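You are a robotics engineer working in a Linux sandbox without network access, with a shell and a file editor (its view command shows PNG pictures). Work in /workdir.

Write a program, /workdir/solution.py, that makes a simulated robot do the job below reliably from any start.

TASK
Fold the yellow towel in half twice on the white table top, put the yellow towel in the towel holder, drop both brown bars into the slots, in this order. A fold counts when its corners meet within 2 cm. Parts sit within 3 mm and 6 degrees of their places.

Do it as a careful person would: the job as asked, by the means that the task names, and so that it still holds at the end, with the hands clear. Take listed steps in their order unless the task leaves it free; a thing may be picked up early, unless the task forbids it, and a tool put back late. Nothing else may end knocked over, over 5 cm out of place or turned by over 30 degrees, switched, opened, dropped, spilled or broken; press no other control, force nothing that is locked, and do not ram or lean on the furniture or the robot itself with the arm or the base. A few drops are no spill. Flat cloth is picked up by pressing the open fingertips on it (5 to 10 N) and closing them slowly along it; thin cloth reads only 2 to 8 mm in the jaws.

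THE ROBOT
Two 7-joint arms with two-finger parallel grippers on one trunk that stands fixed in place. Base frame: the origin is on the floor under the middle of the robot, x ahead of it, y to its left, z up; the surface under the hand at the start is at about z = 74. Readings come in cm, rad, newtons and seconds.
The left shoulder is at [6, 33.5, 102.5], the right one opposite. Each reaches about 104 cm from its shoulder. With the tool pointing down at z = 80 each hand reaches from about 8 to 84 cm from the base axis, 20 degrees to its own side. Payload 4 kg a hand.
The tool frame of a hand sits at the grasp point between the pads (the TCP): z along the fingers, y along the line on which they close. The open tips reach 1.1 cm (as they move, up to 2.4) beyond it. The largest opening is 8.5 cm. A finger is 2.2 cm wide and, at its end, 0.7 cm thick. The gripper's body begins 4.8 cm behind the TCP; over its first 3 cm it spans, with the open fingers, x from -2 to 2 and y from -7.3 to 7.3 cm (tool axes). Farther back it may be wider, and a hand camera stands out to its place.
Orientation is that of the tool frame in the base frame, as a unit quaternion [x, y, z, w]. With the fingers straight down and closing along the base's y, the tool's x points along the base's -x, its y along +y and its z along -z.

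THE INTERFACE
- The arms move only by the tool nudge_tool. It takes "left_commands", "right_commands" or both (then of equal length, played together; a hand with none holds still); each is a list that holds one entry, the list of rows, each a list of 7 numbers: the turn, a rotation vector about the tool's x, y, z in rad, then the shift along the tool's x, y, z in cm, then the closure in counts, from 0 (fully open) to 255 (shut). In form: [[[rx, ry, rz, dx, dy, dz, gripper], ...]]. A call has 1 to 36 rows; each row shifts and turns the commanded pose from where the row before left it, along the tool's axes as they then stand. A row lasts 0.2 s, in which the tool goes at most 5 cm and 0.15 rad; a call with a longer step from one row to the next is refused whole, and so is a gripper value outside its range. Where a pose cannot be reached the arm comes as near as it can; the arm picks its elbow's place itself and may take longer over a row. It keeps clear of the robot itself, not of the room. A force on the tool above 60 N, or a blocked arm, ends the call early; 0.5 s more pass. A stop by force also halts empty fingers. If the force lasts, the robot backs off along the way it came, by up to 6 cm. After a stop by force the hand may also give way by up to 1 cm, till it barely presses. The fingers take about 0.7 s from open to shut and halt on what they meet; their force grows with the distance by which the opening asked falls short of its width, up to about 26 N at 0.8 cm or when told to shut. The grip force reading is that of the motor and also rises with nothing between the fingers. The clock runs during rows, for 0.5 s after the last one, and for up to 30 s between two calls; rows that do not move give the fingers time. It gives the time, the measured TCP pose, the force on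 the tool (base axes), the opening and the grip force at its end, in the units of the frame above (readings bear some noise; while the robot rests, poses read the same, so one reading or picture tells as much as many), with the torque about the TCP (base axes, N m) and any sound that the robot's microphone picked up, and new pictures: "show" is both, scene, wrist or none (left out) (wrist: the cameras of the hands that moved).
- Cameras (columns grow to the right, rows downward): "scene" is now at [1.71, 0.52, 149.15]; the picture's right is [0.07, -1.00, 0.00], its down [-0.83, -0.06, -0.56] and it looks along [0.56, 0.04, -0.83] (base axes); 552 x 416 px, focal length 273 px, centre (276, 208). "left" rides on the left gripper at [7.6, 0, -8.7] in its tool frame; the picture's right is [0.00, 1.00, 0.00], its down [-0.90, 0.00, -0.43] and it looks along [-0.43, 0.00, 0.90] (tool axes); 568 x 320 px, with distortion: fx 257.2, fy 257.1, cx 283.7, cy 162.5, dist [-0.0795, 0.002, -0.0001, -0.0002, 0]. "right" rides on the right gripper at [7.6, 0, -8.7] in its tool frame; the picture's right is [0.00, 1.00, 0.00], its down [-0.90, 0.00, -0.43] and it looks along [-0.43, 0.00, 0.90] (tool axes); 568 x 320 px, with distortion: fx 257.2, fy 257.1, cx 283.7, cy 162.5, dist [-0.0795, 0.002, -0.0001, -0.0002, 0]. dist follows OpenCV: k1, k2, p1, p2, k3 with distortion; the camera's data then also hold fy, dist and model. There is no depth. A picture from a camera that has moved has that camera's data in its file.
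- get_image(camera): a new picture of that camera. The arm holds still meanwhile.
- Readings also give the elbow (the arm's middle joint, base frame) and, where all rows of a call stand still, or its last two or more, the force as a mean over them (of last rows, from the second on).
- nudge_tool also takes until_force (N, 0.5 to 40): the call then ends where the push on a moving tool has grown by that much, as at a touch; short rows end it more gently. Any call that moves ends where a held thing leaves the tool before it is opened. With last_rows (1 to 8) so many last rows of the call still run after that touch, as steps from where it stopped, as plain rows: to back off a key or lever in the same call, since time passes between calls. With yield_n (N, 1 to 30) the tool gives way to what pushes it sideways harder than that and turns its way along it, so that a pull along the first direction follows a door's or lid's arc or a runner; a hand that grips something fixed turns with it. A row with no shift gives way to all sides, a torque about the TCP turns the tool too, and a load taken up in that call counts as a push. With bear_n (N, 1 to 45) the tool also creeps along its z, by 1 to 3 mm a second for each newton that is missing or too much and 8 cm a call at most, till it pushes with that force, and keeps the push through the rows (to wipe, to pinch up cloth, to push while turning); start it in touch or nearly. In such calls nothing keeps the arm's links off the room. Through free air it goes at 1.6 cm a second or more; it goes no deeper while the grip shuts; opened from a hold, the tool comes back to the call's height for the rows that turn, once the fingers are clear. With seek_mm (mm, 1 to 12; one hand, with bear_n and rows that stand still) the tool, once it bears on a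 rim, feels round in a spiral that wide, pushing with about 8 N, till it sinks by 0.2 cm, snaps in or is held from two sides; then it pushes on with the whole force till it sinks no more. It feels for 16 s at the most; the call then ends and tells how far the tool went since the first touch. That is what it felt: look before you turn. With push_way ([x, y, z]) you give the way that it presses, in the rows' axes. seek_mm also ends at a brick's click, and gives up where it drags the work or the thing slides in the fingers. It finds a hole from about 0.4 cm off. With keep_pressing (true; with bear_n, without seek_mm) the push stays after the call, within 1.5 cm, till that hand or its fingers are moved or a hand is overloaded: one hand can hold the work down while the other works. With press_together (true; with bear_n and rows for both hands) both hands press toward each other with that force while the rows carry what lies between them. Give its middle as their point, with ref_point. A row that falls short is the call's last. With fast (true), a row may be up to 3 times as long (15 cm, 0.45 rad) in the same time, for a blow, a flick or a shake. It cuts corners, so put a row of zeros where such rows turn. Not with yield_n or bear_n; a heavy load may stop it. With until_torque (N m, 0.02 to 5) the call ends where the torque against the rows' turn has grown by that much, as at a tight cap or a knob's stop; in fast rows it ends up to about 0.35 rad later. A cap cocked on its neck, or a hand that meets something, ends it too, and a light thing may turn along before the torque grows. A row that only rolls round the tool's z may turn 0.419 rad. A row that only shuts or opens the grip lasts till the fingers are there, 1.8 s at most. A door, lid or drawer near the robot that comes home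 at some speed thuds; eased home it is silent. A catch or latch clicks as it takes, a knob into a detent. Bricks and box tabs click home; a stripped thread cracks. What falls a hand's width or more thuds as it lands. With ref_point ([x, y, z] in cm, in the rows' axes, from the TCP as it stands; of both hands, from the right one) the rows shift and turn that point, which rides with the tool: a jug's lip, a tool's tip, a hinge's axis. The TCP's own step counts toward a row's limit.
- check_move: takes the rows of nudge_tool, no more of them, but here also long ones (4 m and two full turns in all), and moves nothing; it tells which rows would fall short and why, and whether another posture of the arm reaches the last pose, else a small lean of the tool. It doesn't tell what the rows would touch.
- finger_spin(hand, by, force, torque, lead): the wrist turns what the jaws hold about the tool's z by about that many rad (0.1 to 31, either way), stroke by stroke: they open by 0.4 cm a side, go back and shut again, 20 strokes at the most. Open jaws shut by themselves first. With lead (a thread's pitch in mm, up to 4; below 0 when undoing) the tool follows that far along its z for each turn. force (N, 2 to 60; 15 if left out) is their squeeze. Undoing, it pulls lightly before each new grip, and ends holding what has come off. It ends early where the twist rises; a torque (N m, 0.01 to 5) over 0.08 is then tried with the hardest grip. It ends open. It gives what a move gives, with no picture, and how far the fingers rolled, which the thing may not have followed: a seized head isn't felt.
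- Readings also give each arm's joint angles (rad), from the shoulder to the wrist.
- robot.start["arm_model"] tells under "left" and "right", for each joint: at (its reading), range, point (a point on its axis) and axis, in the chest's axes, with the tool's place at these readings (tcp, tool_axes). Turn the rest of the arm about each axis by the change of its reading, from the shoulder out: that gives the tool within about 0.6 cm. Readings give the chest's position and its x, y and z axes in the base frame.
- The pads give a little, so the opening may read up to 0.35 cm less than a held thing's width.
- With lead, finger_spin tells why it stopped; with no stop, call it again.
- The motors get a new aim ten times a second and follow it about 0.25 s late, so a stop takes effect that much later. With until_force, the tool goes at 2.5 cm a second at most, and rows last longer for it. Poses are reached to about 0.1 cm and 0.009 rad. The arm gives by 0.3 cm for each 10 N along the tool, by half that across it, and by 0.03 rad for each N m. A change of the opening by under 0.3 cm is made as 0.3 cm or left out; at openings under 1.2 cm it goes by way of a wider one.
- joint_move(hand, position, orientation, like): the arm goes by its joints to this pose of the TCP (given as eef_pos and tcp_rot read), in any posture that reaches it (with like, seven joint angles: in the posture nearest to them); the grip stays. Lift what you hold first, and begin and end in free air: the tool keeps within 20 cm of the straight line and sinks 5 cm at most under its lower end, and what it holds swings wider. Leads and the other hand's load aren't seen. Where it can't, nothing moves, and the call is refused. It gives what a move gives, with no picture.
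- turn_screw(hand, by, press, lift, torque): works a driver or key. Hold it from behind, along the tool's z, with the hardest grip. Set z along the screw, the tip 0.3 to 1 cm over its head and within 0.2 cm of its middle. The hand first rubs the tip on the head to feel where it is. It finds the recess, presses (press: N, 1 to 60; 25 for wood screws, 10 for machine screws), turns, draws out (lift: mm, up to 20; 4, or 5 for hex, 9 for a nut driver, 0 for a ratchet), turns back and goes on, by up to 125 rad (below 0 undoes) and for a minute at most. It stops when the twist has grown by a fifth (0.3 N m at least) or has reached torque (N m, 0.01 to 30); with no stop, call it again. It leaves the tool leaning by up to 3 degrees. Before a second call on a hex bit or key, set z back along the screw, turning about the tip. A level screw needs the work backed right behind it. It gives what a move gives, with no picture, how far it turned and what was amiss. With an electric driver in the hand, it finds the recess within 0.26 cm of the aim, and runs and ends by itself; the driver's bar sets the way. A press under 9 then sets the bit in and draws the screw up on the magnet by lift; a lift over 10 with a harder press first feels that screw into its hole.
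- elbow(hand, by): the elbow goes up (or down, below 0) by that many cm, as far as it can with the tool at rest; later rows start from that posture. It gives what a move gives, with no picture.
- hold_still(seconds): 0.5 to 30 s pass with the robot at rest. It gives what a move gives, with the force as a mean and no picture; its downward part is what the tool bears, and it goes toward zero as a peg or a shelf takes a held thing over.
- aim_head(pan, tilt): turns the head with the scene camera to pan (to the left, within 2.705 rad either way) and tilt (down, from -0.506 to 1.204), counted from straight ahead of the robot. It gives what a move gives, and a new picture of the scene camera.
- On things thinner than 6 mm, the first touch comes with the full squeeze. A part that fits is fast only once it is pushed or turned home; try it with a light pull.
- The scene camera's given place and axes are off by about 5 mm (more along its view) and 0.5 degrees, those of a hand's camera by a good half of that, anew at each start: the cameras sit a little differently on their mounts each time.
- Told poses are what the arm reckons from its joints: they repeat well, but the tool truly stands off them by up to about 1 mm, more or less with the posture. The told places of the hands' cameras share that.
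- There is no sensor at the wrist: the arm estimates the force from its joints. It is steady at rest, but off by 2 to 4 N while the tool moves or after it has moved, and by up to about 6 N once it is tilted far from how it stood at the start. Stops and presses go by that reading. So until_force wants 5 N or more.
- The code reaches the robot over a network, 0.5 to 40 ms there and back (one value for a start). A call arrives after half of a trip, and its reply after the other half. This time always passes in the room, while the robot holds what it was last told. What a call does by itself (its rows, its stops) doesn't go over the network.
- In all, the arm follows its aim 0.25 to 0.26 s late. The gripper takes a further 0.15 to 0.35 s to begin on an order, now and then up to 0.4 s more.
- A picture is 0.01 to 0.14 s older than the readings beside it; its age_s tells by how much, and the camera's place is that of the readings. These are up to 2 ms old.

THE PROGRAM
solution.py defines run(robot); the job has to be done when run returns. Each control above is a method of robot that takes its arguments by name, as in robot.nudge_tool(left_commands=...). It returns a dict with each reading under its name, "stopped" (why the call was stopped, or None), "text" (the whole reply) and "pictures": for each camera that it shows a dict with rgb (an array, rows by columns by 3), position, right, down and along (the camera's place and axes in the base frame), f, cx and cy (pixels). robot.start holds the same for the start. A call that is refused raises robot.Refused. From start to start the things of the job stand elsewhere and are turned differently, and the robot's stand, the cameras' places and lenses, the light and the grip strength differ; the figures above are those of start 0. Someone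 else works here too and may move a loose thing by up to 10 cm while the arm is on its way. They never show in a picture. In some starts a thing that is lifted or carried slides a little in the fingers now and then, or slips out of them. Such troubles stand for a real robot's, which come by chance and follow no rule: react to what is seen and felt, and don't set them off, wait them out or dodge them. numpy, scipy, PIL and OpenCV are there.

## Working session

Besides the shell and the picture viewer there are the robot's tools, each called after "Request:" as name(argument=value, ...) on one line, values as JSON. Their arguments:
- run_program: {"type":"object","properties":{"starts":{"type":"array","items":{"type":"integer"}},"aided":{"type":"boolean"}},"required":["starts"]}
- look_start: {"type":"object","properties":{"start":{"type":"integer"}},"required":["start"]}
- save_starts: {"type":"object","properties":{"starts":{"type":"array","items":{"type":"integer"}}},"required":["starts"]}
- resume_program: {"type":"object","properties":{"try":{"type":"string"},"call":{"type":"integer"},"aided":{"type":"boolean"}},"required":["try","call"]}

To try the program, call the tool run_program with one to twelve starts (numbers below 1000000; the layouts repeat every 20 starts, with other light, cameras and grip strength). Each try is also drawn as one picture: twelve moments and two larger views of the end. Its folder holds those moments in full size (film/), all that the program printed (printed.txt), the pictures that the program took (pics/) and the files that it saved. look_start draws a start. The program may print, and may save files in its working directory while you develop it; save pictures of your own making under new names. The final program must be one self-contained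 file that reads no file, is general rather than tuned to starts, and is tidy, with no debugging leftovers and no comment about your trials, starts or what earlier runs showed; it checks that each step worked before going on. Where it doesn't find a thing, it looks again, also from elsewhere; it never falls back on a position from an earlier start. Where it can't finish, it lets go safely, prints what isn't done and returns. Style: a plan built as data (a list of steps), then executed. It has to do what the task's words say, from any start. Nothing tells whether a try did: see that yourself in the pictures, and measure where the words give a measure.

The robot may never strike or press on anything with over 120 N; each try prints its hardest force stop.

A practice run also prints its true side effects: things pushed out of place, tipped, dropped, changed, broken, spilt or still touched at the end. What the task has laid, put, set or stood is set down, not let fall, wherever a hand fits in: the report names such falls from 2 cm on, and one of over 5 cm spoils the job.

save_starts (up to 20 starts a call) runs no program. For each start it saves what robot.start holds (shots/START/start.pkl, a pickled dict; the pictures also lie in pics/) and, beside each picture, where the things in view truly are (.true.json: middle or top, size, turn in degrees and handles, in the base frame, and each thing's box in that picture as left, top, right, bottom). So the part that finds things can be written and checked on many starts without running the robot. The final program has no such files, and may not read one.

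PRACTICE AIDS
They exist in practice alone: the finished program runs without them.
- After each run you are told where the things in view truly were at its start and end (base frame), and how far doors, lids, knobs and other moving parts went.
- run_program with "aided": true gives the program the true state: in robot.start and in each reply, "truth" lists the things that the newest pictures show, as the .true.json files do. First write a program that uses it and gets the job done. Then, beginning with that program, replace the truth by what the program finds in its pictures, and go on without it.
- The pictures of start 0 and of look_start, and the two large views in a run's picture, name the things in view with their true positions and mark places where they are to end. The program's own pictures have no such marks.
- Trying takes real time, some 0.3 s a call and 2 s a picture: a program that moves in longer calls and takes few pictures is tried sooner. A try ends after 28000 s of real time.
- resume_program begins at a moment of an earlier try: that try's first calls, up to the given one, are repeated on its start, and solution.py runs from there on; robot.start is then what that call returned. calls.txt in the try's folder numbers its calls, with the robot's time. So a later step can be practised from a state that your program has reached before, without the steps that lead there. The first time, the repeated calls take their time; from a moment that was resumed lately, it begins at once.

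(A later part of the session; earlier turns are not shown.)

```bash
cd /workdir && cat src/a_base.py src/b_view.py src/d_rig.py
```

```text
"""Folds the yellow towel twice, lays it in the towel holder and sets both bars into the holder's slots.

Lengths are in cm, angles in rad, places in the robot's base frame.
"""
from collections import namedtuple
from contextlib import suppress
from functools import cached_property, partial

import cv2
import numpy as np
from scipy.ndimage import gaussian_filter, gaussian_filter1d, maximum_filter1d
from scipy.optimize import least_squares
from scipy.spatial.transform import Rotation

X, Y, Z = np.eye(3)
QUARTER = np.pi / 2
HANDS = ("left", "right")

TABLE = 74.0
TOWEL_WIDTH, TOWEL_LENGTH = 30.0, 42.0
HOLDER_SIZE = (30.6, 23.6)
HOLDER_FLOOR, HOLDER_RIM, SLOT_BOTTOM, SLOT_TOP = TABLE + 0.8, TABLE + 3.0, TABLE + 4.0, TABLE + 6.0
SLOT_OFFSET = 6.0
BAR_LENGTH, BAR_WIDTH, BAR_HEIGHT = 24.2, 1.8, 2.0

Place = namedtuple("Place", "middle angle slope", defaults=[0.0])
Pose = namedtuple("Pose", "point axes gap")


class Trouble(Exception):
    """Something did not come out as planned."""


def require(condition, complaint):
    if not condition:
        raise Trouble(complaint)


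# ---------------------------------------------------------------- geometry

def unit(v):
    return v / np.linalg.norm(v)


def turn(vector):
    return cv2.Rodrigues(np.asarray(vector, float))[0]


def turn_between(axes, goal):
    return Rotation.from_matrix(axes.T @ goal).as_rotvec()


def way(angle):
    return np.array([np.cos(angle), np.sin(angle), 0.0])


def heading(v):
    return np.arctan2(v[1], v[0])


def at(point, z):
    return np.array([point[0], point[1], z], float)


def apart(a, b):
    return np.hypot(a[0] - b[0], a[1] - b[1])


def steps(count):
    return np.linspace(0, 1, count + 1)[1:]


def eased(count):
    return (1 - np.cos(np.pi * steps(count))) / 2


def blend(a, b, share):
    return a + (b - a) * share


# ---------------------------------------------------------------- pictures

MOUNT_PLAY = np.array([0.005] * 3 + [0.3] * 3)


class View:
    """A picture and its camera. `mount` corrects the camera's pose: a turn and a shift in its own axes."""

    def __init__(self, picture, mount=np.zeros(6)):
        self.picture, self.mount = picture, mount
        axes = np.column_stack([picture[k] for k in ("right", "down", "along")])
        self.axes = axes @ turn(mount[:3])
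        self.eye = np.array(picture["position"]) + axes @ mount[3:]
        self.focal = np.array([picture["f"], picture.get("fy", picture["f"])])
        self.centre = np.array([picture["cx"], picture["cy"]])
        self.dist = np.array(picture.get("dist", np.zeros(5)), float)

    def remounted(self, mount):
        view = View(self.picture, mount)
        view.balanced = self.balanced
        return view

    def bend(self, flat):
        r2 = np.minimum((flat ** 2).sum(-1, keepdims=True), 3.0)
        return 1 + self.dist[0] * r2 + self.dist[1] * r2 ** 2

    def pixels(self, points):
        local = (points - self.eye) @ self.axes
        flat = local[..., :2] / np.maximum(local[..., 2:], 1e-3)
        return flat * self.bend(flat) * self.focal + self.centre

    def on_plane(self, pixels, z):
        flat = bent = (pixels - self.centre) / self.focal
        for _ in range(12):
            flat = bent / self.bend(flat)
        rays = flat @ self.axes[:, :2].T + self.axes[:, 2]
        return self.eye + rays * ((z - self.eye[2]) / rays[..., 2])[..., None]

    @cached_property
    def balanced(self):
        """The picture in units of the table's white, with NaN on the black fingers."""
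        rgb = np.asarray(self.picture["rgb"], np.float32) + 4
        soft = cv2.blur(rgb, (7, 7))
        red, yellow, light = hues(soft)
        grey = (abs(red) < 0.15) & (abs(red + yellow) < 0.22) & (soft.max(-1) < 250)
        grey &= light > np.percentile(light, 75) - 0.6
        white = np.median(soft[grey], 0) if grey.sum() > 200 else np.full(3, np.percentile(soft, 90))
        red, _, light = hues(soft / white)
        black = cv2.morphologyEx(np.uint8((light < -1.2) & (red < 0.1)), cv2.MORPH_OPEN, disc(3))
        return np.where(cv2.dilate(black, disc(9))[..., None], np.nan, rgb / white).astype(np.float32)

    def colours(self, points):
        uv = self.pixels(points).astype(np.float32)
        return cv2.remap(self.balanced, uv[..., 0], uv[..., 1], cv2.INTER_LINEAR, borderValue=(np.nan,) * 3)


def hues(rgb):
    """Redness, yellowness and lightness; the first two hardly change in a shadow."""
    r, g, b = np.moveaxis(np.log(rgb), -1, 0)
    return r - g, g - b, g


def disc(radius):
    return cv2.getStructuringElement(cv2.MORPH_ELLIPSE, (2 * int(radius) + 1,) * 2)


def grid(middle, half, step):
    ticks = np.arange(-half, half, step)
    return middle + ticks[:, None, None] * X + ticks[None, :, None] * Y


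def cloth_mask(rgb, step):
    """The towel's yellow checks, with the pale stripes between them filled in."""
    red, yellow, _ = hues(rgb)
    checks = cv2.morphologyEx(np.uint8((yellow > 0.55) & (yellow > 2 * red)), cv2.MORPH_OPEN, disc(0.25 / step))
    return cv2.morphologyEx(checks, cv2.MORPH_CLOSE, np.ones((int(2.4 / step) | 1,) * 2, np.uint8))


# ---------------------------------------------------------------- moving the arms

DOWN = np.diag([-1.0, 1.0, -1.0])
SHOULDER = {"left": np.array([6.0, 33.5, 102.5]), "right": np.array([6.0, -33.5, 102.5])}
# The left elbow leans in, away from the wall, except where it must make room for the right arm.
SWIVEL = {"left": np.radians(-22), "right": np.radians(-30)}
SWIVEL_OUT = np.radians(22)
WRIST_TO_TIP, WRIST_REACH = 33.35, 71.0
OPEN = 8.5


def tip_depth(gap):
    """How far the fingertips reach beyond the TCP at this opening."""
    return 2.4 - 5.715 * (1 - np.sqrt(1 - (gap / 11.43 - 0.1045) ** 2))


def tip_pose(hand, tip, yaw, gap, tilt=np.zeros(3), level=False):
    """Fingers down with their tips at a point, leaning as far as the reach needs.

    With `level` the hand leans only about the jaws' line, so that both fingertips stay at one height.
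    """
    upright = turn(tilt) @ turn(Z * yaw) @ DOWN
    about = unit(np.cross(upright[:, 2], tip - SHOULDER[hand]))
    if level:
        about = upright[:, 1] * np.sign(upright[:, 1] @ about)
    for lean in np.radians(np.arange(0, 60, 0.25)):
        axes = turn(about * lean) @ upright
        if np.linalg.norm(tip - WRIST_TO_TIP * axes[:, 2] - SHOULDER[hand]) <= WRIST_REACH:
            break
    return Pose(tip - axes[:, 2] * tip_depth(gap), axes, gap)


class Arm:
    """The kinematics of one arm, used to choose its posture."""

    def __init__(self, model, chest):
        self.zero, self.limits = np.array(model["at"]), np.array(model["range"])
        self.pivots, self.tcp = np.array(model["point"]) + chest, np.array(model["tcp"]) + chest
        self.joint_axes, self.tool_axes = np.array(model["axis"]), np.array(model["tool_axes"]).T

    def forward(self, joints):
        """The TCP, the tool's axes and the elbow's swivel about the line from shoulder to wrist."""
        axes, shift, pivots = np.eye(3), np.zeros(3), []
        for axis, pivot, angle in zip(self.joint_axes, self.pivots, joints - self.zero):
            pivots.append(axes @ pivot + shift)
            joint = turn(unit(axis) * angle)
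            shift, axes = axes @ (pivot - joint @ pivot) + shift, axes @ joint
        line, elbow = unit(pivots[5] - pivots[1]), pivots[3] - pivots[1]
        left = unit(np.cross(Z, line))
        return axes @ self.tcp + shift, axes @ self.tool_axes, np.arctan2(elbow @ left, elbow @ np.cross(line, left))

    def joints_for(self, pose, swivel, guess):
        def misfit(joints):
            point, axes, now = self.forward(joints)
            return np.r_[point - pose.point, 30 * turn_between(axes, pose.axes), 10 * (now - swivel)]

        low, high = self.limits.T
        return least_squares(misfit, np.clip(guess, low + 0.05, high - 0.05), bounds=(low + 0.01, high - 0.01)).x


class Rig:
    """The robot's controls, in terms of poses in the base frame."""

    def __init__(self, robot):
        self.robot, self.state = robot, robot.start
        self.arms = {h: Arm(robot.start["arm_model"][h], np.array(robot.start["chest position"])) for h in HANDS}
        self.mounts = {camera: np.zeros(6) for camera in (*HANDS, "scene")}

    def gap(self, hand):
        return self.state[hand + "_finger_gap"]

    def pose(self, hand, gap):
        """Where the hand is now, with this opening."""
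        axes = Rotation.from_quat(self.state[hand + "_tcp_rot"]).as_matrix()
        return Pose(np.array(self.state[hand + "_eef_pos"], float), axes, gap)

    def tip(self, hand):
        point, axes, gap = self.pose(hand, self.gap(hand))
        return point + axes[:, 2] * tip_depth(min(gap, OPEN))

    def follow(self, path, stride=3.0, **options):
        """Goes through waypoints, each a dict of hand to Pose, in one row or more to each.

        Returns True if a move by feel ended early.
        """
        now = {hand: self.pose(hand, None) for hand in path[0]}
        rows = []
        for goal in path:
            legs = {h: (goal[h].point - now[h].point, turn_between(now[h].axes, goal[h].axes)) for h in now}
            count = max(1, *(int(np.ceil(max(np.linalg.norm(s) / stride, np.linalg.norm(t) / 0.12))) for s, t in legs.values()))
            rows += [{h: Pose(now[h].point + s * share, now[h].axes @ turn(t * share), goal[h].gap)
                      for h, (s, t) in legs.items()} for share in steps(count)]
            now = goal
        for first in range(0, len(rows), 36):
            part = rows[first:first + 36]
            self.state = self.robot.nudge_tool(**{h + "_commands": [self.commands(h, part)] for h in now}, **options)
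            stopped = self.state["stopped"]
            if stopped and options:
                return True
            require(not stopped, stopped)
            require(options or all(np.linalg.norm(self.pose(h, None).point - part[-1][h].point) < 1.5 for h in now),
                    "a hand fell short of its pose")
        return False

    def commands(self, hand, rows):
        commands, before = [], self.pose(hand, None)
        for pose in (row[hand] for row in rows):
            closure = np.clip(255 * (1 - pose.gap / OPEN), 0, 255)
            command = np.r_[turn_between(before.axes, pose.axes), (pose.point - before.point) @ before.axes, closure]
            commands.append(np.round(command, 5).tolist())
            before = pose
        return commands

    def move(self, goal, stride=4.0, **options):
        return self.follow([goal], stride, **options)

    def fingers(self, hands, gaps, **options):
        return self.follow([{hand: self.pose(hand, gap) for hand in hands} for gap in gaps], **options)

    def shift(self, hands, offset, gap, stride=1.5, **options):
        poses = {hand: self.pose(hand, gap) for hand in hands}
        return self.move({hand: p._replace(point=p.point + offset) for hand, p in poses.items()}, stride, **options)

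    def seat(self, hand, tip, yaw, gap=OPEN, swivel=None):
        """Goes through free air to a pose, in the posture with the elbow up and the wrist wound to `yaw`."""
        pose = tip_pose(hand, tip, yaw, gap)
        bearing, side = heading(tip - SHOULDER[hand]), np.sign(SHOULDER[hand][1])
        guess = [-side * bearing, 0.8, 0, 1.2, 0, 1.1, np.pi - side * (yaw - bearing)]
        self.state = self.robot.joint_move(
            hand=hand, position=pose.point.tolist(), orientation=Rotation.from_matrix(pose.axes).as_quat().tolist(),
            like=self.arms[hand].joints_for(pose, swivel or SWIVEL[hand], guess).tolist())
        require(not self.state["stopped"], self.state["stopped"])
        if abs(self.gap(hand) - gap) > 1:
            self.fingers([hand], [gap])

    def raise_elbow(self, hand):
        try:
            self.state = self.robot.elbow(hand=hand, by=15)
        except self.robot.Refused:
            pass

    def look(self, camera):
        self.state = self.robot.hold_still(seconds=0.5)
        return View(self.robot.get_image(camera=camera)["pictures"][camera], self.mounts[camera])
```

```bash
cd /workdir && cat src/e_job.py
```

```text
# ---------------------------------------------------------------- what is known of the table

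CALIBRATION_LOOKS = [(-7, -6, 19, 30), (0, -6, 15, 90), (7, -3, 19, 180), (8, -28, 21, 180)]


class Job:
    """The robot and the latest knowledge of where things are."""

    def __init__(self, robot):
        self.rig = Rig(robot)
        self.holder = None      # its Place
        self.bench = None       # a free spot on the table that both hands reach
        self.towel = None       # its middle
        self.filled = set()     # the sides, 1 (far) or -1 (near), whose slots hold a bar
        self.astray = []        # Places of bars that lie on the holder outside the slots

    def near_holder(self, dx, dy, z):
        return at(self.holder.middle + turn(Z * self.holder.angle) @ [dx, dy, 0], z)

    def park_right(self):
        self.rig.seat("right", np.array([36.0, -58.0, 100.0]), -QUARTER)

    def park_left(self):
        self.rig.seat("left", np.array([38.0, 24.0, 112.0]), QUARTER)

    def scene_views(self):
        """The scene camera's picture, then more of them with the arms out of the way and the head turned."""
        yield self.rig.look("scene")
        self.park_right()
        self.park_left()
        for pan in (0.45, -0.45, 0.0):
            self.rig.robot.aim_head(pan=pan, tilt=1.0)
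            yield self.rig.look("scene")

    def let_go(self):
        """Lowers what the hands hold, opens them and lifts them clear."""
        rig = self.rig
        holding = [hand for hand in HANDS if 0.12 < rig.gap(hand) < BAR_WIDTH + 0.6]
        if holding:
            rig.shift(holding, Z * (TABLE + 0.6 - min(rig.tip(hand)[2] for hand in holding)), 0, 1.0, until_force=7)
            rig.fingers(holding, [2.6, 4.0])
        for hand in HANDS:
            if rig.tip(hand)[2] < TABLE + 17:
                rig.fingers([hand], [4.0])
                rig.shift([hand], Z * (TABLE + 18 - rig.tip(hand)[2]), 4.0)


def look_at_holder(job):
    """Measures the holder's place from above, searching for it if need be; returns the view."""
    def guesses():
        if job.holder:
            yield job.holder
        yield from filter(None, (spot_holder(view, (50, 25), 25) for view in job.scene_views()))

    for job.holder in guesses():
        for height in (18, 24):
            job.rig.seat("left", job.near_holder(0, -7, TABLE + height), job.holder.angle + QUARTER)
            view = job.rig.look("left")
            if place := measure_holder(view, job.holder):
                job.holder = place
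                return view
    raise Trouble("the holder was not found")


def surveyed(job):
    return job.bench is not None


def survey(job):
    """Finds the holder and calibrates the left hand's camera on it."""
    rig = job.rig
    job.park_right()
    look_at_holder(job)
    views = []
    for dx, dy, height, yaw in CALIBRATION_LOOKS:
        rig.move({"left": tip_pose("left", job.near_holder(dx, dy, TABLE + height), np.radians(yaw), OPEN)})
        views.append(rig.look("left"))
    place, mount = fit_holder(views, job.holder, calibrate=True)
    require(place and (abs(mount) < 5 * MOUNT_PLAY).all(), "the looks at the holder do not agree")
    job.holder, rig.mounts["left"] = place, mount
    job.bench = at(place.middle + [np.clip(50 - place.middle[0], -1.5, 7), -30.5, 0], TABLE)


# ---------------------------------------------------------------- the towel

class Grip(namedtuple("Grip", "spans yaws")):
    """Both hands on one line across the towel, at `spans` from its middle, jaws square to the line."""

    def tips(self, line):
        return {hand: line.middle + span * way(line.angle) for hand, span in zip(HANDS, self.spans)}

    def poses(self, line, z, gap=0.0, tilts=(0, 0), toward=X, level=False):
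        return {hand: tip_pose(hand, at(tip, z), line.angle + yaw, gap, np.cross(Z, toward) * np.radians(tilt), level)
                for (hand, tip), yaw, tilt in zip(self.tips(line).items(), self.yaws, tilts)}


# How a hanging towel is laid: its size along the way, how far it hangs from the fingertips, the runs before and
# after it unrolls, the fingertips' last height, the hands' tilts at the beginning and at the end, and the opening
# that lets go.
Lay = namedtuple("Lay", "length hang lead drag low tilts_first tilts_last release")

FIRST_GRIP = Grip((13.1, -13.1), (np.pi, -np.pi))
SECOND_GRIP = Grip((8.6, -8.6), (np.pi, 0.0))
CARRY_GRIP = Grip((8.6, -8.6), (np.pi, 0.0))
FIRST_GAP, SECOND_GAP = 4.2, 8.0
FIRST_LAY = Lay(TOWEL_LENGTH / 2, 19.1, 4.5, 3.5, 0.9, (0, 0), (10, 10), 3.8)
SECOND_LAY = Lay(TOWEL_WIDTH / 2, 11.25, 4.5, 4.5, 1.2, (0, 0), (15, 50), 2.4)
HOLDER_LAY = Lay(TOWEL_WIDTH / 2, 7.5, 3.5, 2.6, 0.9, (15, 38), (0, 20), 7.6)
TOWEL_SIZES = [(TOWEL_WIDTH, TOWEL_LENGTH), (TOWEL_LENGTH / 2, TOWEL_WIDTH), (TOWEL_LENGTH / 2, TOWEL_WIDTH / 2)]
CLOTH_PRESS = 7
FIRST_SHIFT, SECOND_SHIFT, HEM_INSET = -0.1, 0.0, 2.15
SPINE_INSET, SPINE_REACH = 7.6, 8.5
SPINE_PRESS, SPINE_ROWS = 14, 33


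def measure_towel(job, folds):
    """The corners of the towel's outline, seen from above; searches for it if need be."""
    def guesses():
        for _ in range(0 if job.towel is None else 3):
            yield job.towel
        for view in job.scene_views():
            if (found := spot_towel(view)) is not None:
                yield found
                yield job.towel

    rig = job.rig
    for guess in guesses():
        rig.seat("right", at(guess - [9, 28, 0], TABLE + 21), 0.0 if folds else -np.pi)
        rig.seat("left", at(guess + [TOWEL_SIZES[folds][0] / 2 - 5, 3, 0], TABLE + 21), np.pi, swivel=SWIVEL_OUT)
        view = rig.look("left")
        corners = towel_corners(view, guess, TABLE + 0.2 * (1 + folds))
        found = spot_towel(view) if corners is None else corners.mean(0)
        job.towel = guess if found is None else found
        if corners is not None and apart(guess, job.towel) < 4:
            return corners
    raise Trouble("the towel's outline was not seen")


def has_size(corners, folds, tolerance):
    return (abs(side_lengths(corners) - np.tile(TOWEL_SIZES[folds], 2)) < tolerance).all()


def folded(job, folds):
    return has_size(measure_towel(job, folds), folds, 2.0)


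def hover(job, poses, corners):
    job.rig.move(poses)
    require(cloth_areas(job.rig.look("left"), corners, 2.0)[1] < 25, "the towel has been moved")


def require_cloth(rig):
    require(all(rig.gap(hand) > 0.1 for hand in HANDS), "a hand does not hold the towel")


def finish_pinch(rig):
    """Eases the press, so that the table's friction does not keep the fingers from shutting."""
    eased_off = {hand: (pose := rig.pose(hand, 0))._replace(point=pose.point + Z * 0.1) for hand in HANDS}
    rig.follow([eased_off] * 6)
    require_cloth(rig)


def pinch(job, grip, line, corners, gap):
    """Presses the open fingertips on the cloth to either side of a line and shuts them slowly along it."""
    rig = job.rig
    hover(job, grip.poses(line, TABLE + 10, gap, level=True), corners)
    rig.move(grip.poses(line, TABLE + 1, gap, level=True), 2.0)
    for _ in range(5):      # a fingertip that lifts off for a moment ends the call
        rig.fingers(HANDS, [gap] * 8, bear_n=CLOTH_PRESS)
        if not rig.fingers(HANDS, [*np.arange(gap - 0.35, 1.1, -0.35), 0], bear_n=CLOTH_PRESS):
            break
        gap = min(rig.gap(hand) for hand in HANDS)
    finish_pinch(rig)


def pinch_spine(job, grip, line, corners, reach):
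    """Pinches the folded edge: one fingertip rests on the cloth at `line`, the other sweeps the edge up to it."""
    rig = job.rig
    inward = way(line.angle + QUARTER)
    upright = grip.poses(line, TABLE, level=True)

    def poses(z, gap):
        result = {}
        for hand, tip in grip.tips(line).items():
            axes = turn(np.cross(inward, Z) * np.arcsin(0.25 / (gap + 0.7))) @ upright[hand].axes
            jaws = axes[:, 1] * np.sign(axes[:, 1] @ inward)
            result[hand] = Pose(at(tip, z) - jaws * gap / 2 - axes[:, 2] * tip_depth(gap), axes, gap)
        return result

    hover(job, poses(TABLE + 10, reach), corners)
    rig.move(poses(TABLE + 1.3, reach), 2.0)
    rig.fingers(HANDS, [reach] * 8, bear_n=SPINE_PRESS)
    offsets = {hand: rig.pose(hand, None).point - pose.point for hand, pose in poses(TABLE, reach).items()}
    gaps = list(np.linspace(reach, 1.3, SPINE_ROWS))
    # The fingers lag a row behind their orders, so each row's pose is that for the opening before.
    rig.follow([{hand: Pose(p.point + offsets[hand], p.axes, order) for hand, p in poses(TABLE, gap).items()}
                for gap, order in zip(gaps + [1.0] * 3, gaps[1:] + [0] * 4)], bear_n=SPINE_PRESS)
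    finish_pinch(rig)


def lift(rig, grip, line, height):
    """Lifts the pinched towel till it hangs free; returns the line that the fingertips are on."""
    rig.follow([grip.poses(line, TABLE + 0.2 + height * share) for share in steps(10)])
    require_cloth(rig)
    return Place(at(line.middle, TABLE + 0.2 + height), line.angle)


def lay_path(lay, goal, toward):
    """Fingertip places that land the hanging towel's hem, unroll the rest from there and pull it straight."""
    high, low = 3.2, lay.low
    runs = np.cumsum([0, lay.lead, 1.05 * (lay.hang - 0.8 - high), lay.drag, high - low])
    heights = [lay.hang + 2.2, lay.hang - 0.8, high, high, low]
    start = goal + toward * (lay.hang - lay.length / 2 - runs[-1])
    return [(start + toward * run + Z * np.interp(run, runs, heights), run / runs[-1])
            for run in np.unique(np.r_[np.linspace(0, runs[-1], int(runs[-1] / 0.9)), runs].round(2))]


def swing(rig, grip, line, goal, tilts_from, tilts_to, toward):
    """Carries the hanging towel, at its height, to another line."""
    z = line.middle[2]
    rig.follow([grip.poses(Place(blend(line.middle, goal.middle, s), blend(line.angle, goal.angle, s)), z,
                           tilts=blend(np.array(tilts_from), np.array(tilts_to), s), toward=toward) for s in eased(18)])
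    require_cloth(rig)
    return Place(at(goal.middle, z), goal.angle)


def release(rig, opening):
    """Opens the jaws without sinking the lower fingertip, and draws them back out of the cloth."""
    poses = {hand: rig.pose(hand, None) for hand in HANDS}

    def row(gap, back):
        return {hand: Pose(point + Z * abs(axes[2, 1]) * (gap - 0.4) / 2 - axes[:, 2] * back, axes, gap)
                for hand, (point, axes, _) in poses.items()}

    rig.follow([row(gap, 0) for gap in [1.4, *blend(1.4, opening, steps(2)), opening]]
               + [row(opening, back) for back in 5 * steps(5)])
    rig.shift(HANDS, Z * 5, opening)


def lay_down(rig, grip, line, lay, goal, toward):
    """Carries the hanging towel on and lays it flat, with its middle at the goal and its fold foremost."""
    path = lay_path(lay, goal, toward)
    line = swing(rig, grip, line, Place(path[0][0], heading(toward) + QUARTER), lay.tilts_first, lay.tilts_first, toward)
    first, last = np.array(lay.tilts_first), np.array(lay.tilts_last)
    lead_in = [(blend(line.middle, path[0][0], share), 0) for share in steps(4)]
    rig.follow([grip.poses(Place(point, line.angle), point[2], tilts=blend(first, last, share ** 2), toward=toward)
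                for point, share in lead_in + path])
    release(rig, lay.release)


def fold(job, grip, line, lay, goal, toward):
    """Lifts the towel by its pinched middle, so that the halves hang together, and lays them down."""
    job.towel = goal
    lay_down(job.rig, grip, lift(job.rig, grip, line, lay.hang + 4.7), lay, goal, toward)


def fold_once(job):
    far_left, near_left, near_right, far_right = corners = measure_towel(job, 0)
    require(has_size(corners, 0, 9), "the towel does not lie spread out")
    angle = heading(far_left - near_left + far_right - near_right)
    line = Place(job.towel + way(angle + QUARTER) * FIRST_SHIFT, angle)
    pinch(job, FIRST_GRIP, line, corners, FIRST_GAP)
    fold(job, FIRST_GRIP, line, FIRST_LAY, job.bench, X)


def fold_twice(job):
    _, near_left, near_right, _ = corners = measure_towel(job, 1)
    require(has_size(corners, 1, 5), "the towel does not lie folded once")
    angle = heading(near_left - near_right) - QUARTER
    line = Place((near_left + near_right) / 2 + way(angle) * (HEM_INSET - SECOND_GRIP.spans[1])
                 + way(angle + QUARTER) * SECOND_SHIFT, angle)
    pinch(job, SECOND_GRIP, line, corners, SECOND_GAP)
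    fold(job, SECOND_GRIP, line, SECOND_LAY, job.bench + Y * 2.0, -Y)


def stowed(job):
    if apart(job.towel, job.holder.middle) > HOLDER_SIZE[1] / 2:
        return False
    job.park_right()
    view = look_at_holder(job)
    rim = np.array([job.near_holder(x * HOLDER_SIZE[0] / 2, y * HOLDER_SIZE[1] / 2, HOLDER_RIM)
                    for x, y in ((1, 1), (-1, 1), (-1, -1), (1, -1))])
    within, beyond = cloth_areas(view, rim, 0.0)
    return within > np.prod(TOWEL_SIZES[2]) / 3 and beyond < 5


def stow_towel(job):
    rig, grip, lay = job.rig, CARRY_GRIP, HOLDER_LAY
    _, _, near_right, far_right = corners = measure_towel(job, 2)
    require(has_size(corners, 2, 5) and apart(job.towel, job.holder.middle) > 19, "the towel does not lie folded on the table")
    angle = heading(far_right - near_right)
    line = Place(near_right + way(angle) * (HEM_INSET - grip.spans[1]) + way(angle + QUARTER) * SPINE_INSET, angle)
    pinch_spine(job, grip, line, corners, SPINE_REACH)
    line = lift(rig, grip, Place(line.middle - way(angle + QUARTER) * 0.5, angle), 18.8)
    halfway = Place(blend(line.middle, job.holder.middle, 0.6), job.holder.angle)
    line = swing(rig, grip, line, halfway, (0, 0), lay.tilts_first, -Y)
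    rig.raise_elbow("left")
    for _ in range(3):
        line = swing(rig, grip, line, job.holder, lay.tilts_first, lay.tilts_first, -Y)
        was, job.holder = job.holder, measure_holder(rig.look("left"), job.holder) or job.holder
        if apart(was.middle, job.holder.middle) < 2:
            break
    job.towel = job.holder.middle
    lay_down(rig, grip, line, lay, job.near_holder(0, -1.7, HOLDER_FLOOR), way(job.holder.angle - QUARTER))


# ---------------------------------------------------------------- the bars

BAR_OPENING = 4.2
BAR_GRIP_HEIGHT = 0.4       # of the fingertips over the bar's underside
TABLE_CLEARANCE = 3.2       # of a carried bar's underside
SLOT_CLEARANCE = SLOT_TOP - SLOT_BOTTOM + 1.6
SIDES = (1, -1)
LEFT_REACH = 62             # from the shoulder, with the hand upright
HANDOVER_YAW = {"left": np.pi, "right": 0.0}
HANDOVER_BACK = 3.5


def bar_pose(hand, bar, rise, gap, back=0.0, aside=0.0):
    """The hand across a bar, `rise` over the height of the grip and `back` from its middle toward the camera."""
    tip = bar.middle + turn(Z * bar.angle) @ [-back, aside, BAR_GRIP_HEIGHT + rise]
    return {hand: tip_pose(hand, tip, bar.angle, gap, level=True)}


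def slot_place(job, side):
    return Place(job.near_holder(side * SLOT_OFFSET, 0, SLOT_BOTTOM), job.holder.angle + QUARTER)


def bar_ends(bar):
    along = way(bar.angle) * np.cos(bar.slope) + Z * np.sin(bar.slope)
    return bar.middle + np.outer([1, -1], along) * BAR_LENGTH / 2


def in_slot(job, bar, side):
    slot = slot_place(job, side)
    errors = (bar_ends(bar) - slot.middle) @ turn(Z * slot.angle)
    return (abs(errors[:, 1:]) < [0.6, 1.1]).all() and abs(errors[:, 0].mean()) < 1.2


def locate_bar(job, hand, bar):
    """Measures the bar that lies about here; returns its place and whether it lies on its side."""
    rig = job.rig
    lowest = np.radians(15 if hand == "left" else -172)
    bar = bar._replace(angle=lowest + (bar.angle - lowest) % np.pi)
    rig.seat(hand, at(bar.middle - way(bar.angle) * 6.5, TABLE + 19), bar.angle)
    for _ in range(4):
        views = []
        for aside in (np.copysign(5, (SHOULDER[hand] - bar.middle) @ way(bar.angle + QUARTER)), 0):
            rig.move(bar_pose(hand, bar, 11, OPEN, back=6.5, aside=aside))
            views.append(rig.look(hand))
        was, (bar, rolled) = bar, measure_bar(views[1], views[0], bar.middle)
        require(abs(bar.middle[2] - TABLE - 4) < 6, "what was seen is no bar")
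        if np.linalg.norm(was.middle - bar.middle) < 1.5 and way(was.angle) @ way(bar.angle) > 0.995:
            return (Place(at(bar.middle, TABLE), bar.angle) if lies_flat(bar) else bar), rolled
    raise Trouble("the bar does not lie still")


def bars_seated(job, count):
    """Looks which slots hold a bar, and notes any bar that lies on the holder outside them."""
    guesses = spot_bars(look_at_holder(job), at(job.holder.middle, SLOT_BOTTOM), 12)
    bars = [locate_bar(job, "left", guess)[0] for guess in guesses]
    job.filled = {side for side in SIDES for bar in bars if in_slot(job, bar, side)}
    job.astray = [bar for bar in bars if not any(in_slot(job, bar, side) for side in SIDES)]
    return len(job.filled) >= count


def nearer_hand(bar):
    return "left" if apart(bar.middle, SHOULDER["left"]) < LEFT_REACH or bar.middle[1] > 0 else "right"


def find_loose_bar(job):
    """The hand for the next bar, the bar's place, and whether it lies on its side."""
    def guesses():
        while job.astray:
            yield job.astray.pop()
        for view in job.scene_views():
            seated = [view.on_plane(view.pixels(slot_place(job, side).middle), TABLE) for side in job.filled]
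            for bar in sorted(spot_bars(view, job.bench - Y * 15, 42), key=lambda bar: -bar.middle[1]):
                if all(apart(bar.middle, other) > 5 for other in seated):
                    yield bar

    for guess in guesses():
        hand = nearer_hand(guess)
        if hand == "left":
            job.park_right()
        try:
            bar, rolled = locate_bar(job, hand, guess)
        except (Trouble, job.rig.robot.Refused):
            continue
        if not any(in_slot(job, bar, side) for side in SIDES):
            return hand, bar, rolled
    raise Trouble("no loose bar was found")


def require_bar(rig, hand):
    require(abs(rig.gap(hand) - BAR_WIDTH) < 0.5, "the bar is not in the fingers")


def settle(rig, goal):
    """Goes to a pose and takes out what error is left."""
    rig.move(goal, 2.0)
    rig.move(goal)


def close_on_bar(rig, hand):
    rig.fingers([hand], [3.0, 2.2, 0, 0])
    require_bar(rig, hand)


def take_bar(job, hand, bar, height, back=0.0):
    """Grips a bar and lifts its underside to a height; returns how far back of its middle it is held."""
    rig = job.rig
    settle(rig, bar_pose(hand, bar, 3, BAR_OPENING, back))
    rig.move(bar_pose(hand, bar, 0, BAR_OPENING, back), 0.5, until_force=10)
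    require(rig.tip(hand)[2] < bar.middle[2] + BAR_HEIGHT - 0.7, "the fingers met something")
    close_on_bar(rig, hand)
    held = (bar.middle - rig.tip(hand)) @ way(bar.angle)
    rig.shift([hand], Z * (height - bar.middle[2]), 0)
    require_bar(rig, hand)
    return held


def set_bar_down(job, hand, goal, back):
    rig = job.rig
    rig.move(bar_pose(hand, goal, TABLE_CLEARANCE, 0, back), 2.0)
    require_bar(rig, hand)
    rig.move(bar_pose(hand, goal, 0.05, 0, back), 0.4, until_force=7)
    rig.fingers([hand], [2.6, BAR_OPENING])
    rig.shift([hand], Z * 14, BAR_OPENING, 2.5)
    job.park_right()
    return goal


def lies_flat(bar):
    return (bar_ends(bar)[:, 2] < TABLE + 1.1).all()


def bring_to_bench(job, hand, bar):
    """Sets a bar down where the left hand reaches it; returns that place."""
    goal = Place(job.bench, np.copysign(QUARTER, SHOULDER[hand][1]))
    droop = abs(np.sin(bar.slope)) * BAR_LENGTH / 2
    height = TABLE + TABLE_CLEARANCE if lies_flat(bar) else max(bar.middle[2], SLOT_TOP) + droop + 1.5
    held = take_bar(job, hand, bar, height)
    job.rig.move(bar_pose(hand, goal, height - TABLE, 0, held), 2.0)
    return set_bar_down(job, hand, goal, held)


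def roll_upright(job, giver, bar):
    """Passes a bar that lies on its side to the other hand, the two at a right angle, and sets it on the bench."""
    rig, taker = job.rig, "left" if giver == "right" else "right"
    places = {hand: Place(job.bench, yaw) for hand, yaw in HANDOVER_YAW.items()}
    axis = job.bench + Z * (TABLE_CLEARANCE + BAR_HEIGHT / 2)

    def leaning(hand, away, gap):
        point, axes, _ = bar_pose(hand, places[hand], TABLE_CLEARANCE + away, gap, HANDOVER_BACK)[hand]
        roll = turn(-X * np.copysign(QUARTER / 2, SHOULDER[hand][1]))
        return {hand: Pose(axis + roll @ (point - axis), roll @ axes, gap)}

    take_bar(job, giver, bar, TABLE + TABLE_CLEARANCE, HANDOVER_BACK)
    rig.move(bar_pose(giver, places[giver], TABLE_CLEARANCE, 0, HANDOVER_BACK), 2.0)
    rig.move(leaning(giver, 0, 0), 2.0)
    rig.seat(taker, at(job.bench + Y * np.copysign(28, SHOULDER[taker][1]), TABLE + 24), HANDOVER_YAW[taker])
    require_bar(rig, giver)
    rig.move(leaning(taker, 9, BAR_OPENING))
    rig.move(leaning(taker, 0, BAR_OPENING), 1.0, until_force=10)
    close_on_bar(rig, taker)
    rig.fingers([giver], [2.6, BAR_OPENING])
    rig.move(leaning(giver, 24, BAR_OPENING), 2.5)
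    return set_bar_down(job, taker, places[taker], HANDOVER_BACK)


def line_up(job, side, held):
    """Holds the bar over its slots, following the holder if that has been moved."""
    rig = job.rig
    for _ in range(5):
        settle(rig, bar_pose("left", slot_place(job, side), SLOT_CLEARANCE, 0, back=held))
        require_bar(rig, "left")
        place, _ = fit_holder([rig.look("left")], job.holder)
        if place is None:
            rig.move(bar_pose("left", slot_place(job, 0), 13, 0, back=7), 2.0)
            place = measure_holder(rig.look("left"), job.holder)
            require(place, "the holder is not where it was seen")
        was, job.holder = job.holder, place
        if apart(was.middle, place.middle) < 0.5:
            return
    raise Trouble("the holder does not stand still")


def slot_bar(job):
    rig, side = job.rig, max(set(SIDES) - job.filled)
    hand, bar, rolled = find_loose_bar(job)
    for _ in range(3):
        if hand == "left" and lies_flat(bar) and not rolled:
            break
        guess = (roll_upright if rolled and lies_flat(bar) else bring_to_bench)(job, hand, bar)
        hand, (bar, rolled) = "left", locate_bar(job, "left", guess)
    require(lies_flat(bar) and not rolled, "the bar does not lie upright on the table")
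    held = take_bar(job, "left", bar, SLOT_BOTTOM + SLOT_CLEARANCE)
    line_up(job, side, held)
    settle(rig, bar_pose("left", slot_place(job, side), SLOT_CLEARANCE - 0.8, 0, back=held))
    rig.move(bar_pose("left", slot_place(job, side), 0, 0, back=held), 0.25, until_force=5)
    require_bar(rig, "left")
    if rig.tip("left")[2] > SLOT_BOTTOM + BAR_GRIP_HEIGHT + 0.7:
        rig.fingers(["left"], [0] * 3, bear_n=8, seek_mm=4)
    rig.fingers(["left"], [2.6, BAR_OPENING])
    rig.shift(["left"], Z * 10, BAR_OPENING)


def hands_clear(job):
    return all(job.rig.tip(hand)[2] > TABLE + 24 for hand in HANDS)


def clear_hands(job):
    job.park_right()
    job.park_left()
```

```bash
cd /workdir && cat src/c_find.py src/f_plan.py
```

```text
# ---------------------------------------------------------------- finding the towel

def cloth_patch(view, near, radius):
    """The points of the largest patch of yellow cloth, or None."""
    step = 0.3
    points = grid(near, radius, step)
    count, labels, stats, _ = cv2.connectedComponentsWithStats(cloth_mask(view.colours(points), step))
    if count < 2 or stats[1:, cv2.CC_STAT_AREA].max() * step ** 2 < 100:
        return None
    return points[labels == 1 + stats[1:, cv2.CC_STAT_AREA].argmax()]


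def spot_towel(view):
    """The towel's rough middle, or None."""
    patch = cloth_patch(view, at((60, 0), TABLE), 60)
    return None if patch is None else patch.mean(0)


def hem_points(view, patch, normal):
    """Where the cloth gives way to the table along one side of a patch."""
    step, along = 0.04, np.cross(Z, normal)
    stations = np.arange((patch @ along).min() + 1, (patch @ along).max() - 1, 0.15)
    across = (patch @ normal).max() + np.arange(-5, 2.4, step)
    points = at((0, 0), patch[0, 2]) + stations[:, None, None] * along + across[:, None] * normal
    _, yellow, light = hues(gaussian_filter(view.colours(points), (1.5, 3, 0), truncate=2))
    drop = -np.gradient(yellow, step, axis=1)
    peaks = (drop > 0.17) & (drop == maximum_filter1d(np.nan_to_num(drop), 13)) & (yellow > 0.08)
    peaks[:, -15:] = False
    rows, outermost = np.arange(len(stations)), len(across) - 16 - peaks[:, -16::-1].argmax(1)
    beyond = rows, outermost + 14
    on_table = (yellow[beyond] < 0.2) & (light[beyond] > np.nanmedian(light) - 0.45)
    return points[rows, outermost][peaks.any(1) & on_table]


def towel_corners(view, near, z):
    """The corners of the towel's outline (far left, near left, near right, far right), or None."""
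    patch = cloth_patch(view, at(near, z), 38)
    if patch is None:
        return None
    angle = (np.radians(cv2.minAreaRect(np.float32(patch[:, :2]))[2]) + np.pi / 4) % QUARTER - np.pi / 4
    lines = []
    for side in range(4):
        hem = hem_points(view, patch, way(angle + side * QUARTER))
        if len(hem) < 25:
            return None
        dx, dy, x, y = cv2.fitLine(np.float32(hem[:, :2]), cv2.DIST_L1, 0, 0.001, 0.001).ravel()
        lines.append([dy, -dx, dx * y - dy * x])
    corners = np.cross(lines, np.roll(lines, -1, 0))
    return np.array([at(c[:2] / c[2], TABLE) for c in corners])


def side_lengths(corners):
    """Lengths of the left, near, right and far sides."""
    return np.linalg.norm(corners - np.roll(corners, -1, 0), axis=1)


def cloth_areas(view, corners, margin):
    """The areas of yellow cloth that show within and beyond an outline, widened by a margin."""
    step = 0.3
    points = grid(corners.mean(0), 34, step)
    inward = np.cross(Z, np.roll(corners, -1, 0) - corners) / side_lengths(corners)[:, None]
    within = ((points[..., None, :] - corners) * inward).sum(-1).min(-1) > -margin
    cloth = cloth_mask(view.colours(points), step)
    return cloth[within].sum() * step ** 2, cloth[~within].sum() * step ** 2


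# ---------------------------------------------------------------- finding the holder

Wall = namedtuple("Wall", "normal distance spans")

WALLS = ([Wall(s * X, HOLDER_SIZE[0] / 2, [(-11.3, 11.3)]) for s in (1, -1)]
         + [Wall(s * Y, HOLDER_SIZE[1] / 2, [(-14.8, -9.5), (-2.0, 2.0), (9.5, 14.8)]) for s in (1, -1)])


def best_box(mask, points, size, margin, angles):
    """The score and the place of the box that best covers a mask and has a clear margin round it."""
    step = points[1, 0, 0] - points[0, 0, 0]
    reach = int((np.hypot(*size) / 2 + margin) / step) + 1
    u, v = np.mgrid[-reach:reach + 1, -reach:reach + 1] * step
    best = (-np.inf, None)
    for angle in angles:
        c, s, _ = way(angle)
        out = np.maximum(abs(u * c + v * s) - size[0] / 2, abs(v * c - u * s) - size[1] / 2)
        inside, ring = out <= 0, (out > 0) & (out <= margin)
        score = cv2.filter2D(mask, -1, inside / inside.sum() - ring / ring.sum(), borderType=cv2.BORDER_CONSTANT)
        if score.max() > best[0]:
            best = (score.max(), Place(at(points[np.unravel_index(score.argmax(), score.shape)], TABLE), angle))
    return best


def spot_holder(view, near, radius):
    """The holder's rough place, or None."""
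    step = 0.5
    points = grid(at(near, HOLDER_RIM - 1), radius + 20, step)
    rgb = view.colours(points)
    red, yellow, _ = hues(rgb)
    wood = (yellow > 0.16) & (red > 0.04) & (red < yellow)
    mask = np.float32(np.select([np.isnan(red), cloth_mask(rgb, step) > 0], [0.4, 0.5], wood))
    score, place = best_box(mask, points, HOLDER_SIZE, 2.0, np.radians(np.arange(-45, 46, 3)))
    return place if score > 0.3 else None


def wall_marks(view, place, reach):
    """Where wood gives way to table near the holder's outline: rows of (column, row, z, wall).

    Each stretch of the outline that is in view gives a mark, be it on a true edge or not.
    """
    across = np.arange(-reach - 0.3, reach + 0.3, 0.02)
    marks = []
    for index, wall in enumerate(WALLS):
        normal = turn(Z * place.angle) @ wall.normal
        foot = place.middle + normal * wall.distance
        level = foot if (view.eye - foot) @ normal > 0 else at(foot, HOLDER_RIM)
        along = np.concatenate([np.linspace(a, b, int((b - a) / 0.3)) for a, b in wall.spans])
        edge = level + np.outer(along, np.cross(Z, normal))
        rgb = view.colours(edge[:, None] + across[:, None] * normal)
        warmth = rgb[..., 0] - rgb[..., 2]
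        drop = np.nan_to_num(-gaussian_filter1d(warmth, 5, axis=1, order=1)[:, 15:-15])
        clear = np.isfinite(warmth).all(1) & (hues(rgb)[1] < 0.6).all(1)
        pixels = view.pixels(edge + np.outer(across[15 + drop.argmax(1)], normal))[clear]
        marks.append(np.column_stack([pixels, np.tile([level[2], index], (len(pixels), 1))]))
    return np.vstack(marks)


def fit_holder(views, guess, calibrate=False):
    """Slides and turns the holder till its outline lies on the edges in the views of one camera.

    With `calibrate` the camera's mount is fitted too. Returns the place (None if it does not fit) and the mount.
    """
    normals = np.array([wall.normal for wall in WALLS])
    distances = np.array([wall.distance for wall in WALLS])

    def unpack(p):
        return Place(at(p, TABLE), p[2]), (p[3:] if calibrate else views[0].mount)

    def gaps(p):
        place, mount = unpack(p)
        points = np.vstack([v.remounted(mount).on_plane(m[:, :2], m[:, 2]) for v, m in zip(views, marks)])
        return ((points - place.middle) @ turn(Z * place.angle) * normals[walls]).sum(1) - distances[walls]

    prior = fitted = np.r_[guess.middle[:2], guess.angle, np.zeros(6 if calibrate else 0)]
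    play = np.r_[3, 3, 0.3, MOUNT_PLAY][:len(prior)]
    for reach in (1.4, 0.6, 0.6):
        place, mount = unpack(fitted)
        marks = [wall_marks(v.remounted(mount), place, reach) for v in views]
        walls = np.concatenate([m[:, 3] for m in marks]).astype(int)
        for loss, scale in (("soft_l1", reach / 4), ("cauchy", reach / 8)):
            fitted = least_squares(lambda p: np.r_[gaps(p), 0.05 * (p - prior) / play], fitted,
                                   x_scale=play, loss=loss, f_scale=scale).x
    place, mount = unpack(fitted)
    agree = abs(gaps(fitted)) < (0.15 if mount.any() else 0.8)
    sound = all(agree[pair].sum() >= max(20, 0.7 * pair.sum()) for pair in (walls < 2, walls >= 2))
    return (place if sound else None), mount


def measure_holder(view, was):
    """The holder's exact place at or near where it was, or None."""
    place = fit_holder([view], was)[0] if view.mount.any() else None
    if place is None and (guess := spot_holder(view, was.middle, 14)):
        place, _ = fit_holder([view], guess)
    return place


# ---------------------------------------------------------------- finding the bars

SILHOUETTE_HEIGHT = 0.78 * BAR_HEIGHT       # the lit top shows better than the shaded sides


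def bar_mask(rgb):
    red, yellow, light = hues(rgb)
    return (red > 0.1) & (red < 0.35) & (red > 0.9 * yellow) & (light < -0.55)


def spot_bars(view, near, radius):
    """The rough places of the bars that lie about at the height of `near`, the clearest first."""
    step = 0.4
    points = grid(near + Z * BAR_HEIGHT / 2, radius + 14, step)
    rgb = view.colours(points)
    red, yellow, _ = hues(rgb)
    floor = cv2.morphologyEx(np.uint8((red > 0.25) & (red > 1.5 * yellow)), cv2.MORPH_OPEN, disc(3 / step))
    mask = np.float32(np.select([np.isnan(red), floor > 0], [0.3, 0.0], bar_mask(rgb)))
    places = []
    for _ in range(2):
        score, place = best_box(mask, points, (BAR_LENGTH - 0.7, BAR_WIDTH + 0.6), 1.6, np.radians(np.arange(-90, 90, 3)))
        if score < 0.4:
            break
        places.append(Place(at(place.middle, near[2]), place.angle))
        local = abs((points - place.middle) @ turn(Z * place.angle))
        mask[(local[..., 0] < BAR_LENGTH / 2 + 4) & (local[..., 1] < 2)] = 0
    return places


def bar_shadow(view, near):
    """The silhouette of the bar nearest to a point, cast on a level plane: its two ends, the one nearer to the
    camera first, and its width at that end."""
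    step = 0.06
    guess = min(spot_bars(view, near, 12), key=lambda g: apart(g.middle, near), default=None)
    require(guess, "the bar is not where it was seen")
    middle, along = guess.middle + Z * BAR_HEIGHT / 2, way(guess.angle)
    points = grid(middle, 18, step)
    points = points[cv2.morphologyEx(np.uint8(bar_mask(view.colours(points))), cv2.MORPH_OPEN, disc(0.2 / step)) > 0]
    for band in (2.2, 1.7, 1.7):
        own = points[abs((points - middle) @ np.cross(Z, along)) < band]
        require(len(own) * step ** 2 > 10, "the bar is hidden")
        middle, along = own.mean(0), np.linalg.eigh(np.cov(own.T))[1][:, -1]
    along *= np.sign((view.eye - middle) @ along)
    runs = (own - middle) @ along
    first, last = np.percentile(runs, [99.9, 0.1])
    return middle + np.outer([first, last], along), (abs(runs - first + 0.65) < 0.3).sum() * step ** 2 / 0.6


def measure_bar(above, beside, near):
    """A bar's place in space, from a view along it and one from its side, and whether it lies on its side."""
    (ends, tenon_width), (line, _) = bar_shadow(above, near), bar_shadow(beside, near)
    normal = np.cross(*(line - beside.eye))
    rays = ends - above.eye
    scales = (beside.eye - above.eye) @ normal / (rays @ normal)
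    near_end, far_end = above.eye + rays * scales[:, None]
    along = unit(far_end - near_end)
    middle = near_end + along * BAR_LENGTH / 2 - Z * SILHOUETTE_HEIGHT
    return Place(middle, heading(along), np.arcsin(along[2])), tenon_width * scales[0] > 1.4


# ---------------------------------------------------------------- the plan

# A step's action is repeated till its check passes, `tries` times at the most.
Step = namedtuple("Step", "name action check tries")

PLAN = [
    Step("find the holder", survey, surveyed, 4),
    Step("fold the towel in half", fold_once, partial(folded, folds=1), 3),
    Step("fold the towel in half again", fold_twice, partial(folded, folds=2), 3),
    Step("put the towel in the holder", stow_towel, stowed, 3),
    Step("set one bar into its slots", slot_bar, partial(bars_seated, count=1), 15),
    Step("set the other bar into its slots", slot_bar, partial(bars_seated, count=2), 15),
    Step("take the hands away", clear_hands, hands_clear, 2),
]


def guarded(job, name, action):
    """Runs an action; if it gets into trouble, says so and frees the hands."""
    troubles = (Trouble, job.rig.robot.Refused)
    try:
        return action(job)
    except troubles as trouble:
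        print(f"{name}: {trouble}")
    with suppress(*troubles):
        job.let_go()
    return None


def attempt(job, step):
    for _ in range(step.tries):
        guarded(job, step.name, step.action)
        if guarded(job, step.name, step.check):
            return True
    return False


def run(robot):
    job = Job(robot)
    for index, step in enumerate(PLAN):
        if not attempt(job, step):
            guarded(job, "take the hands away", clear_hands)
            print("Not done:", "; ".join(later.name for later in PLAN[index:-1]))
            return
    print("Done.")
```

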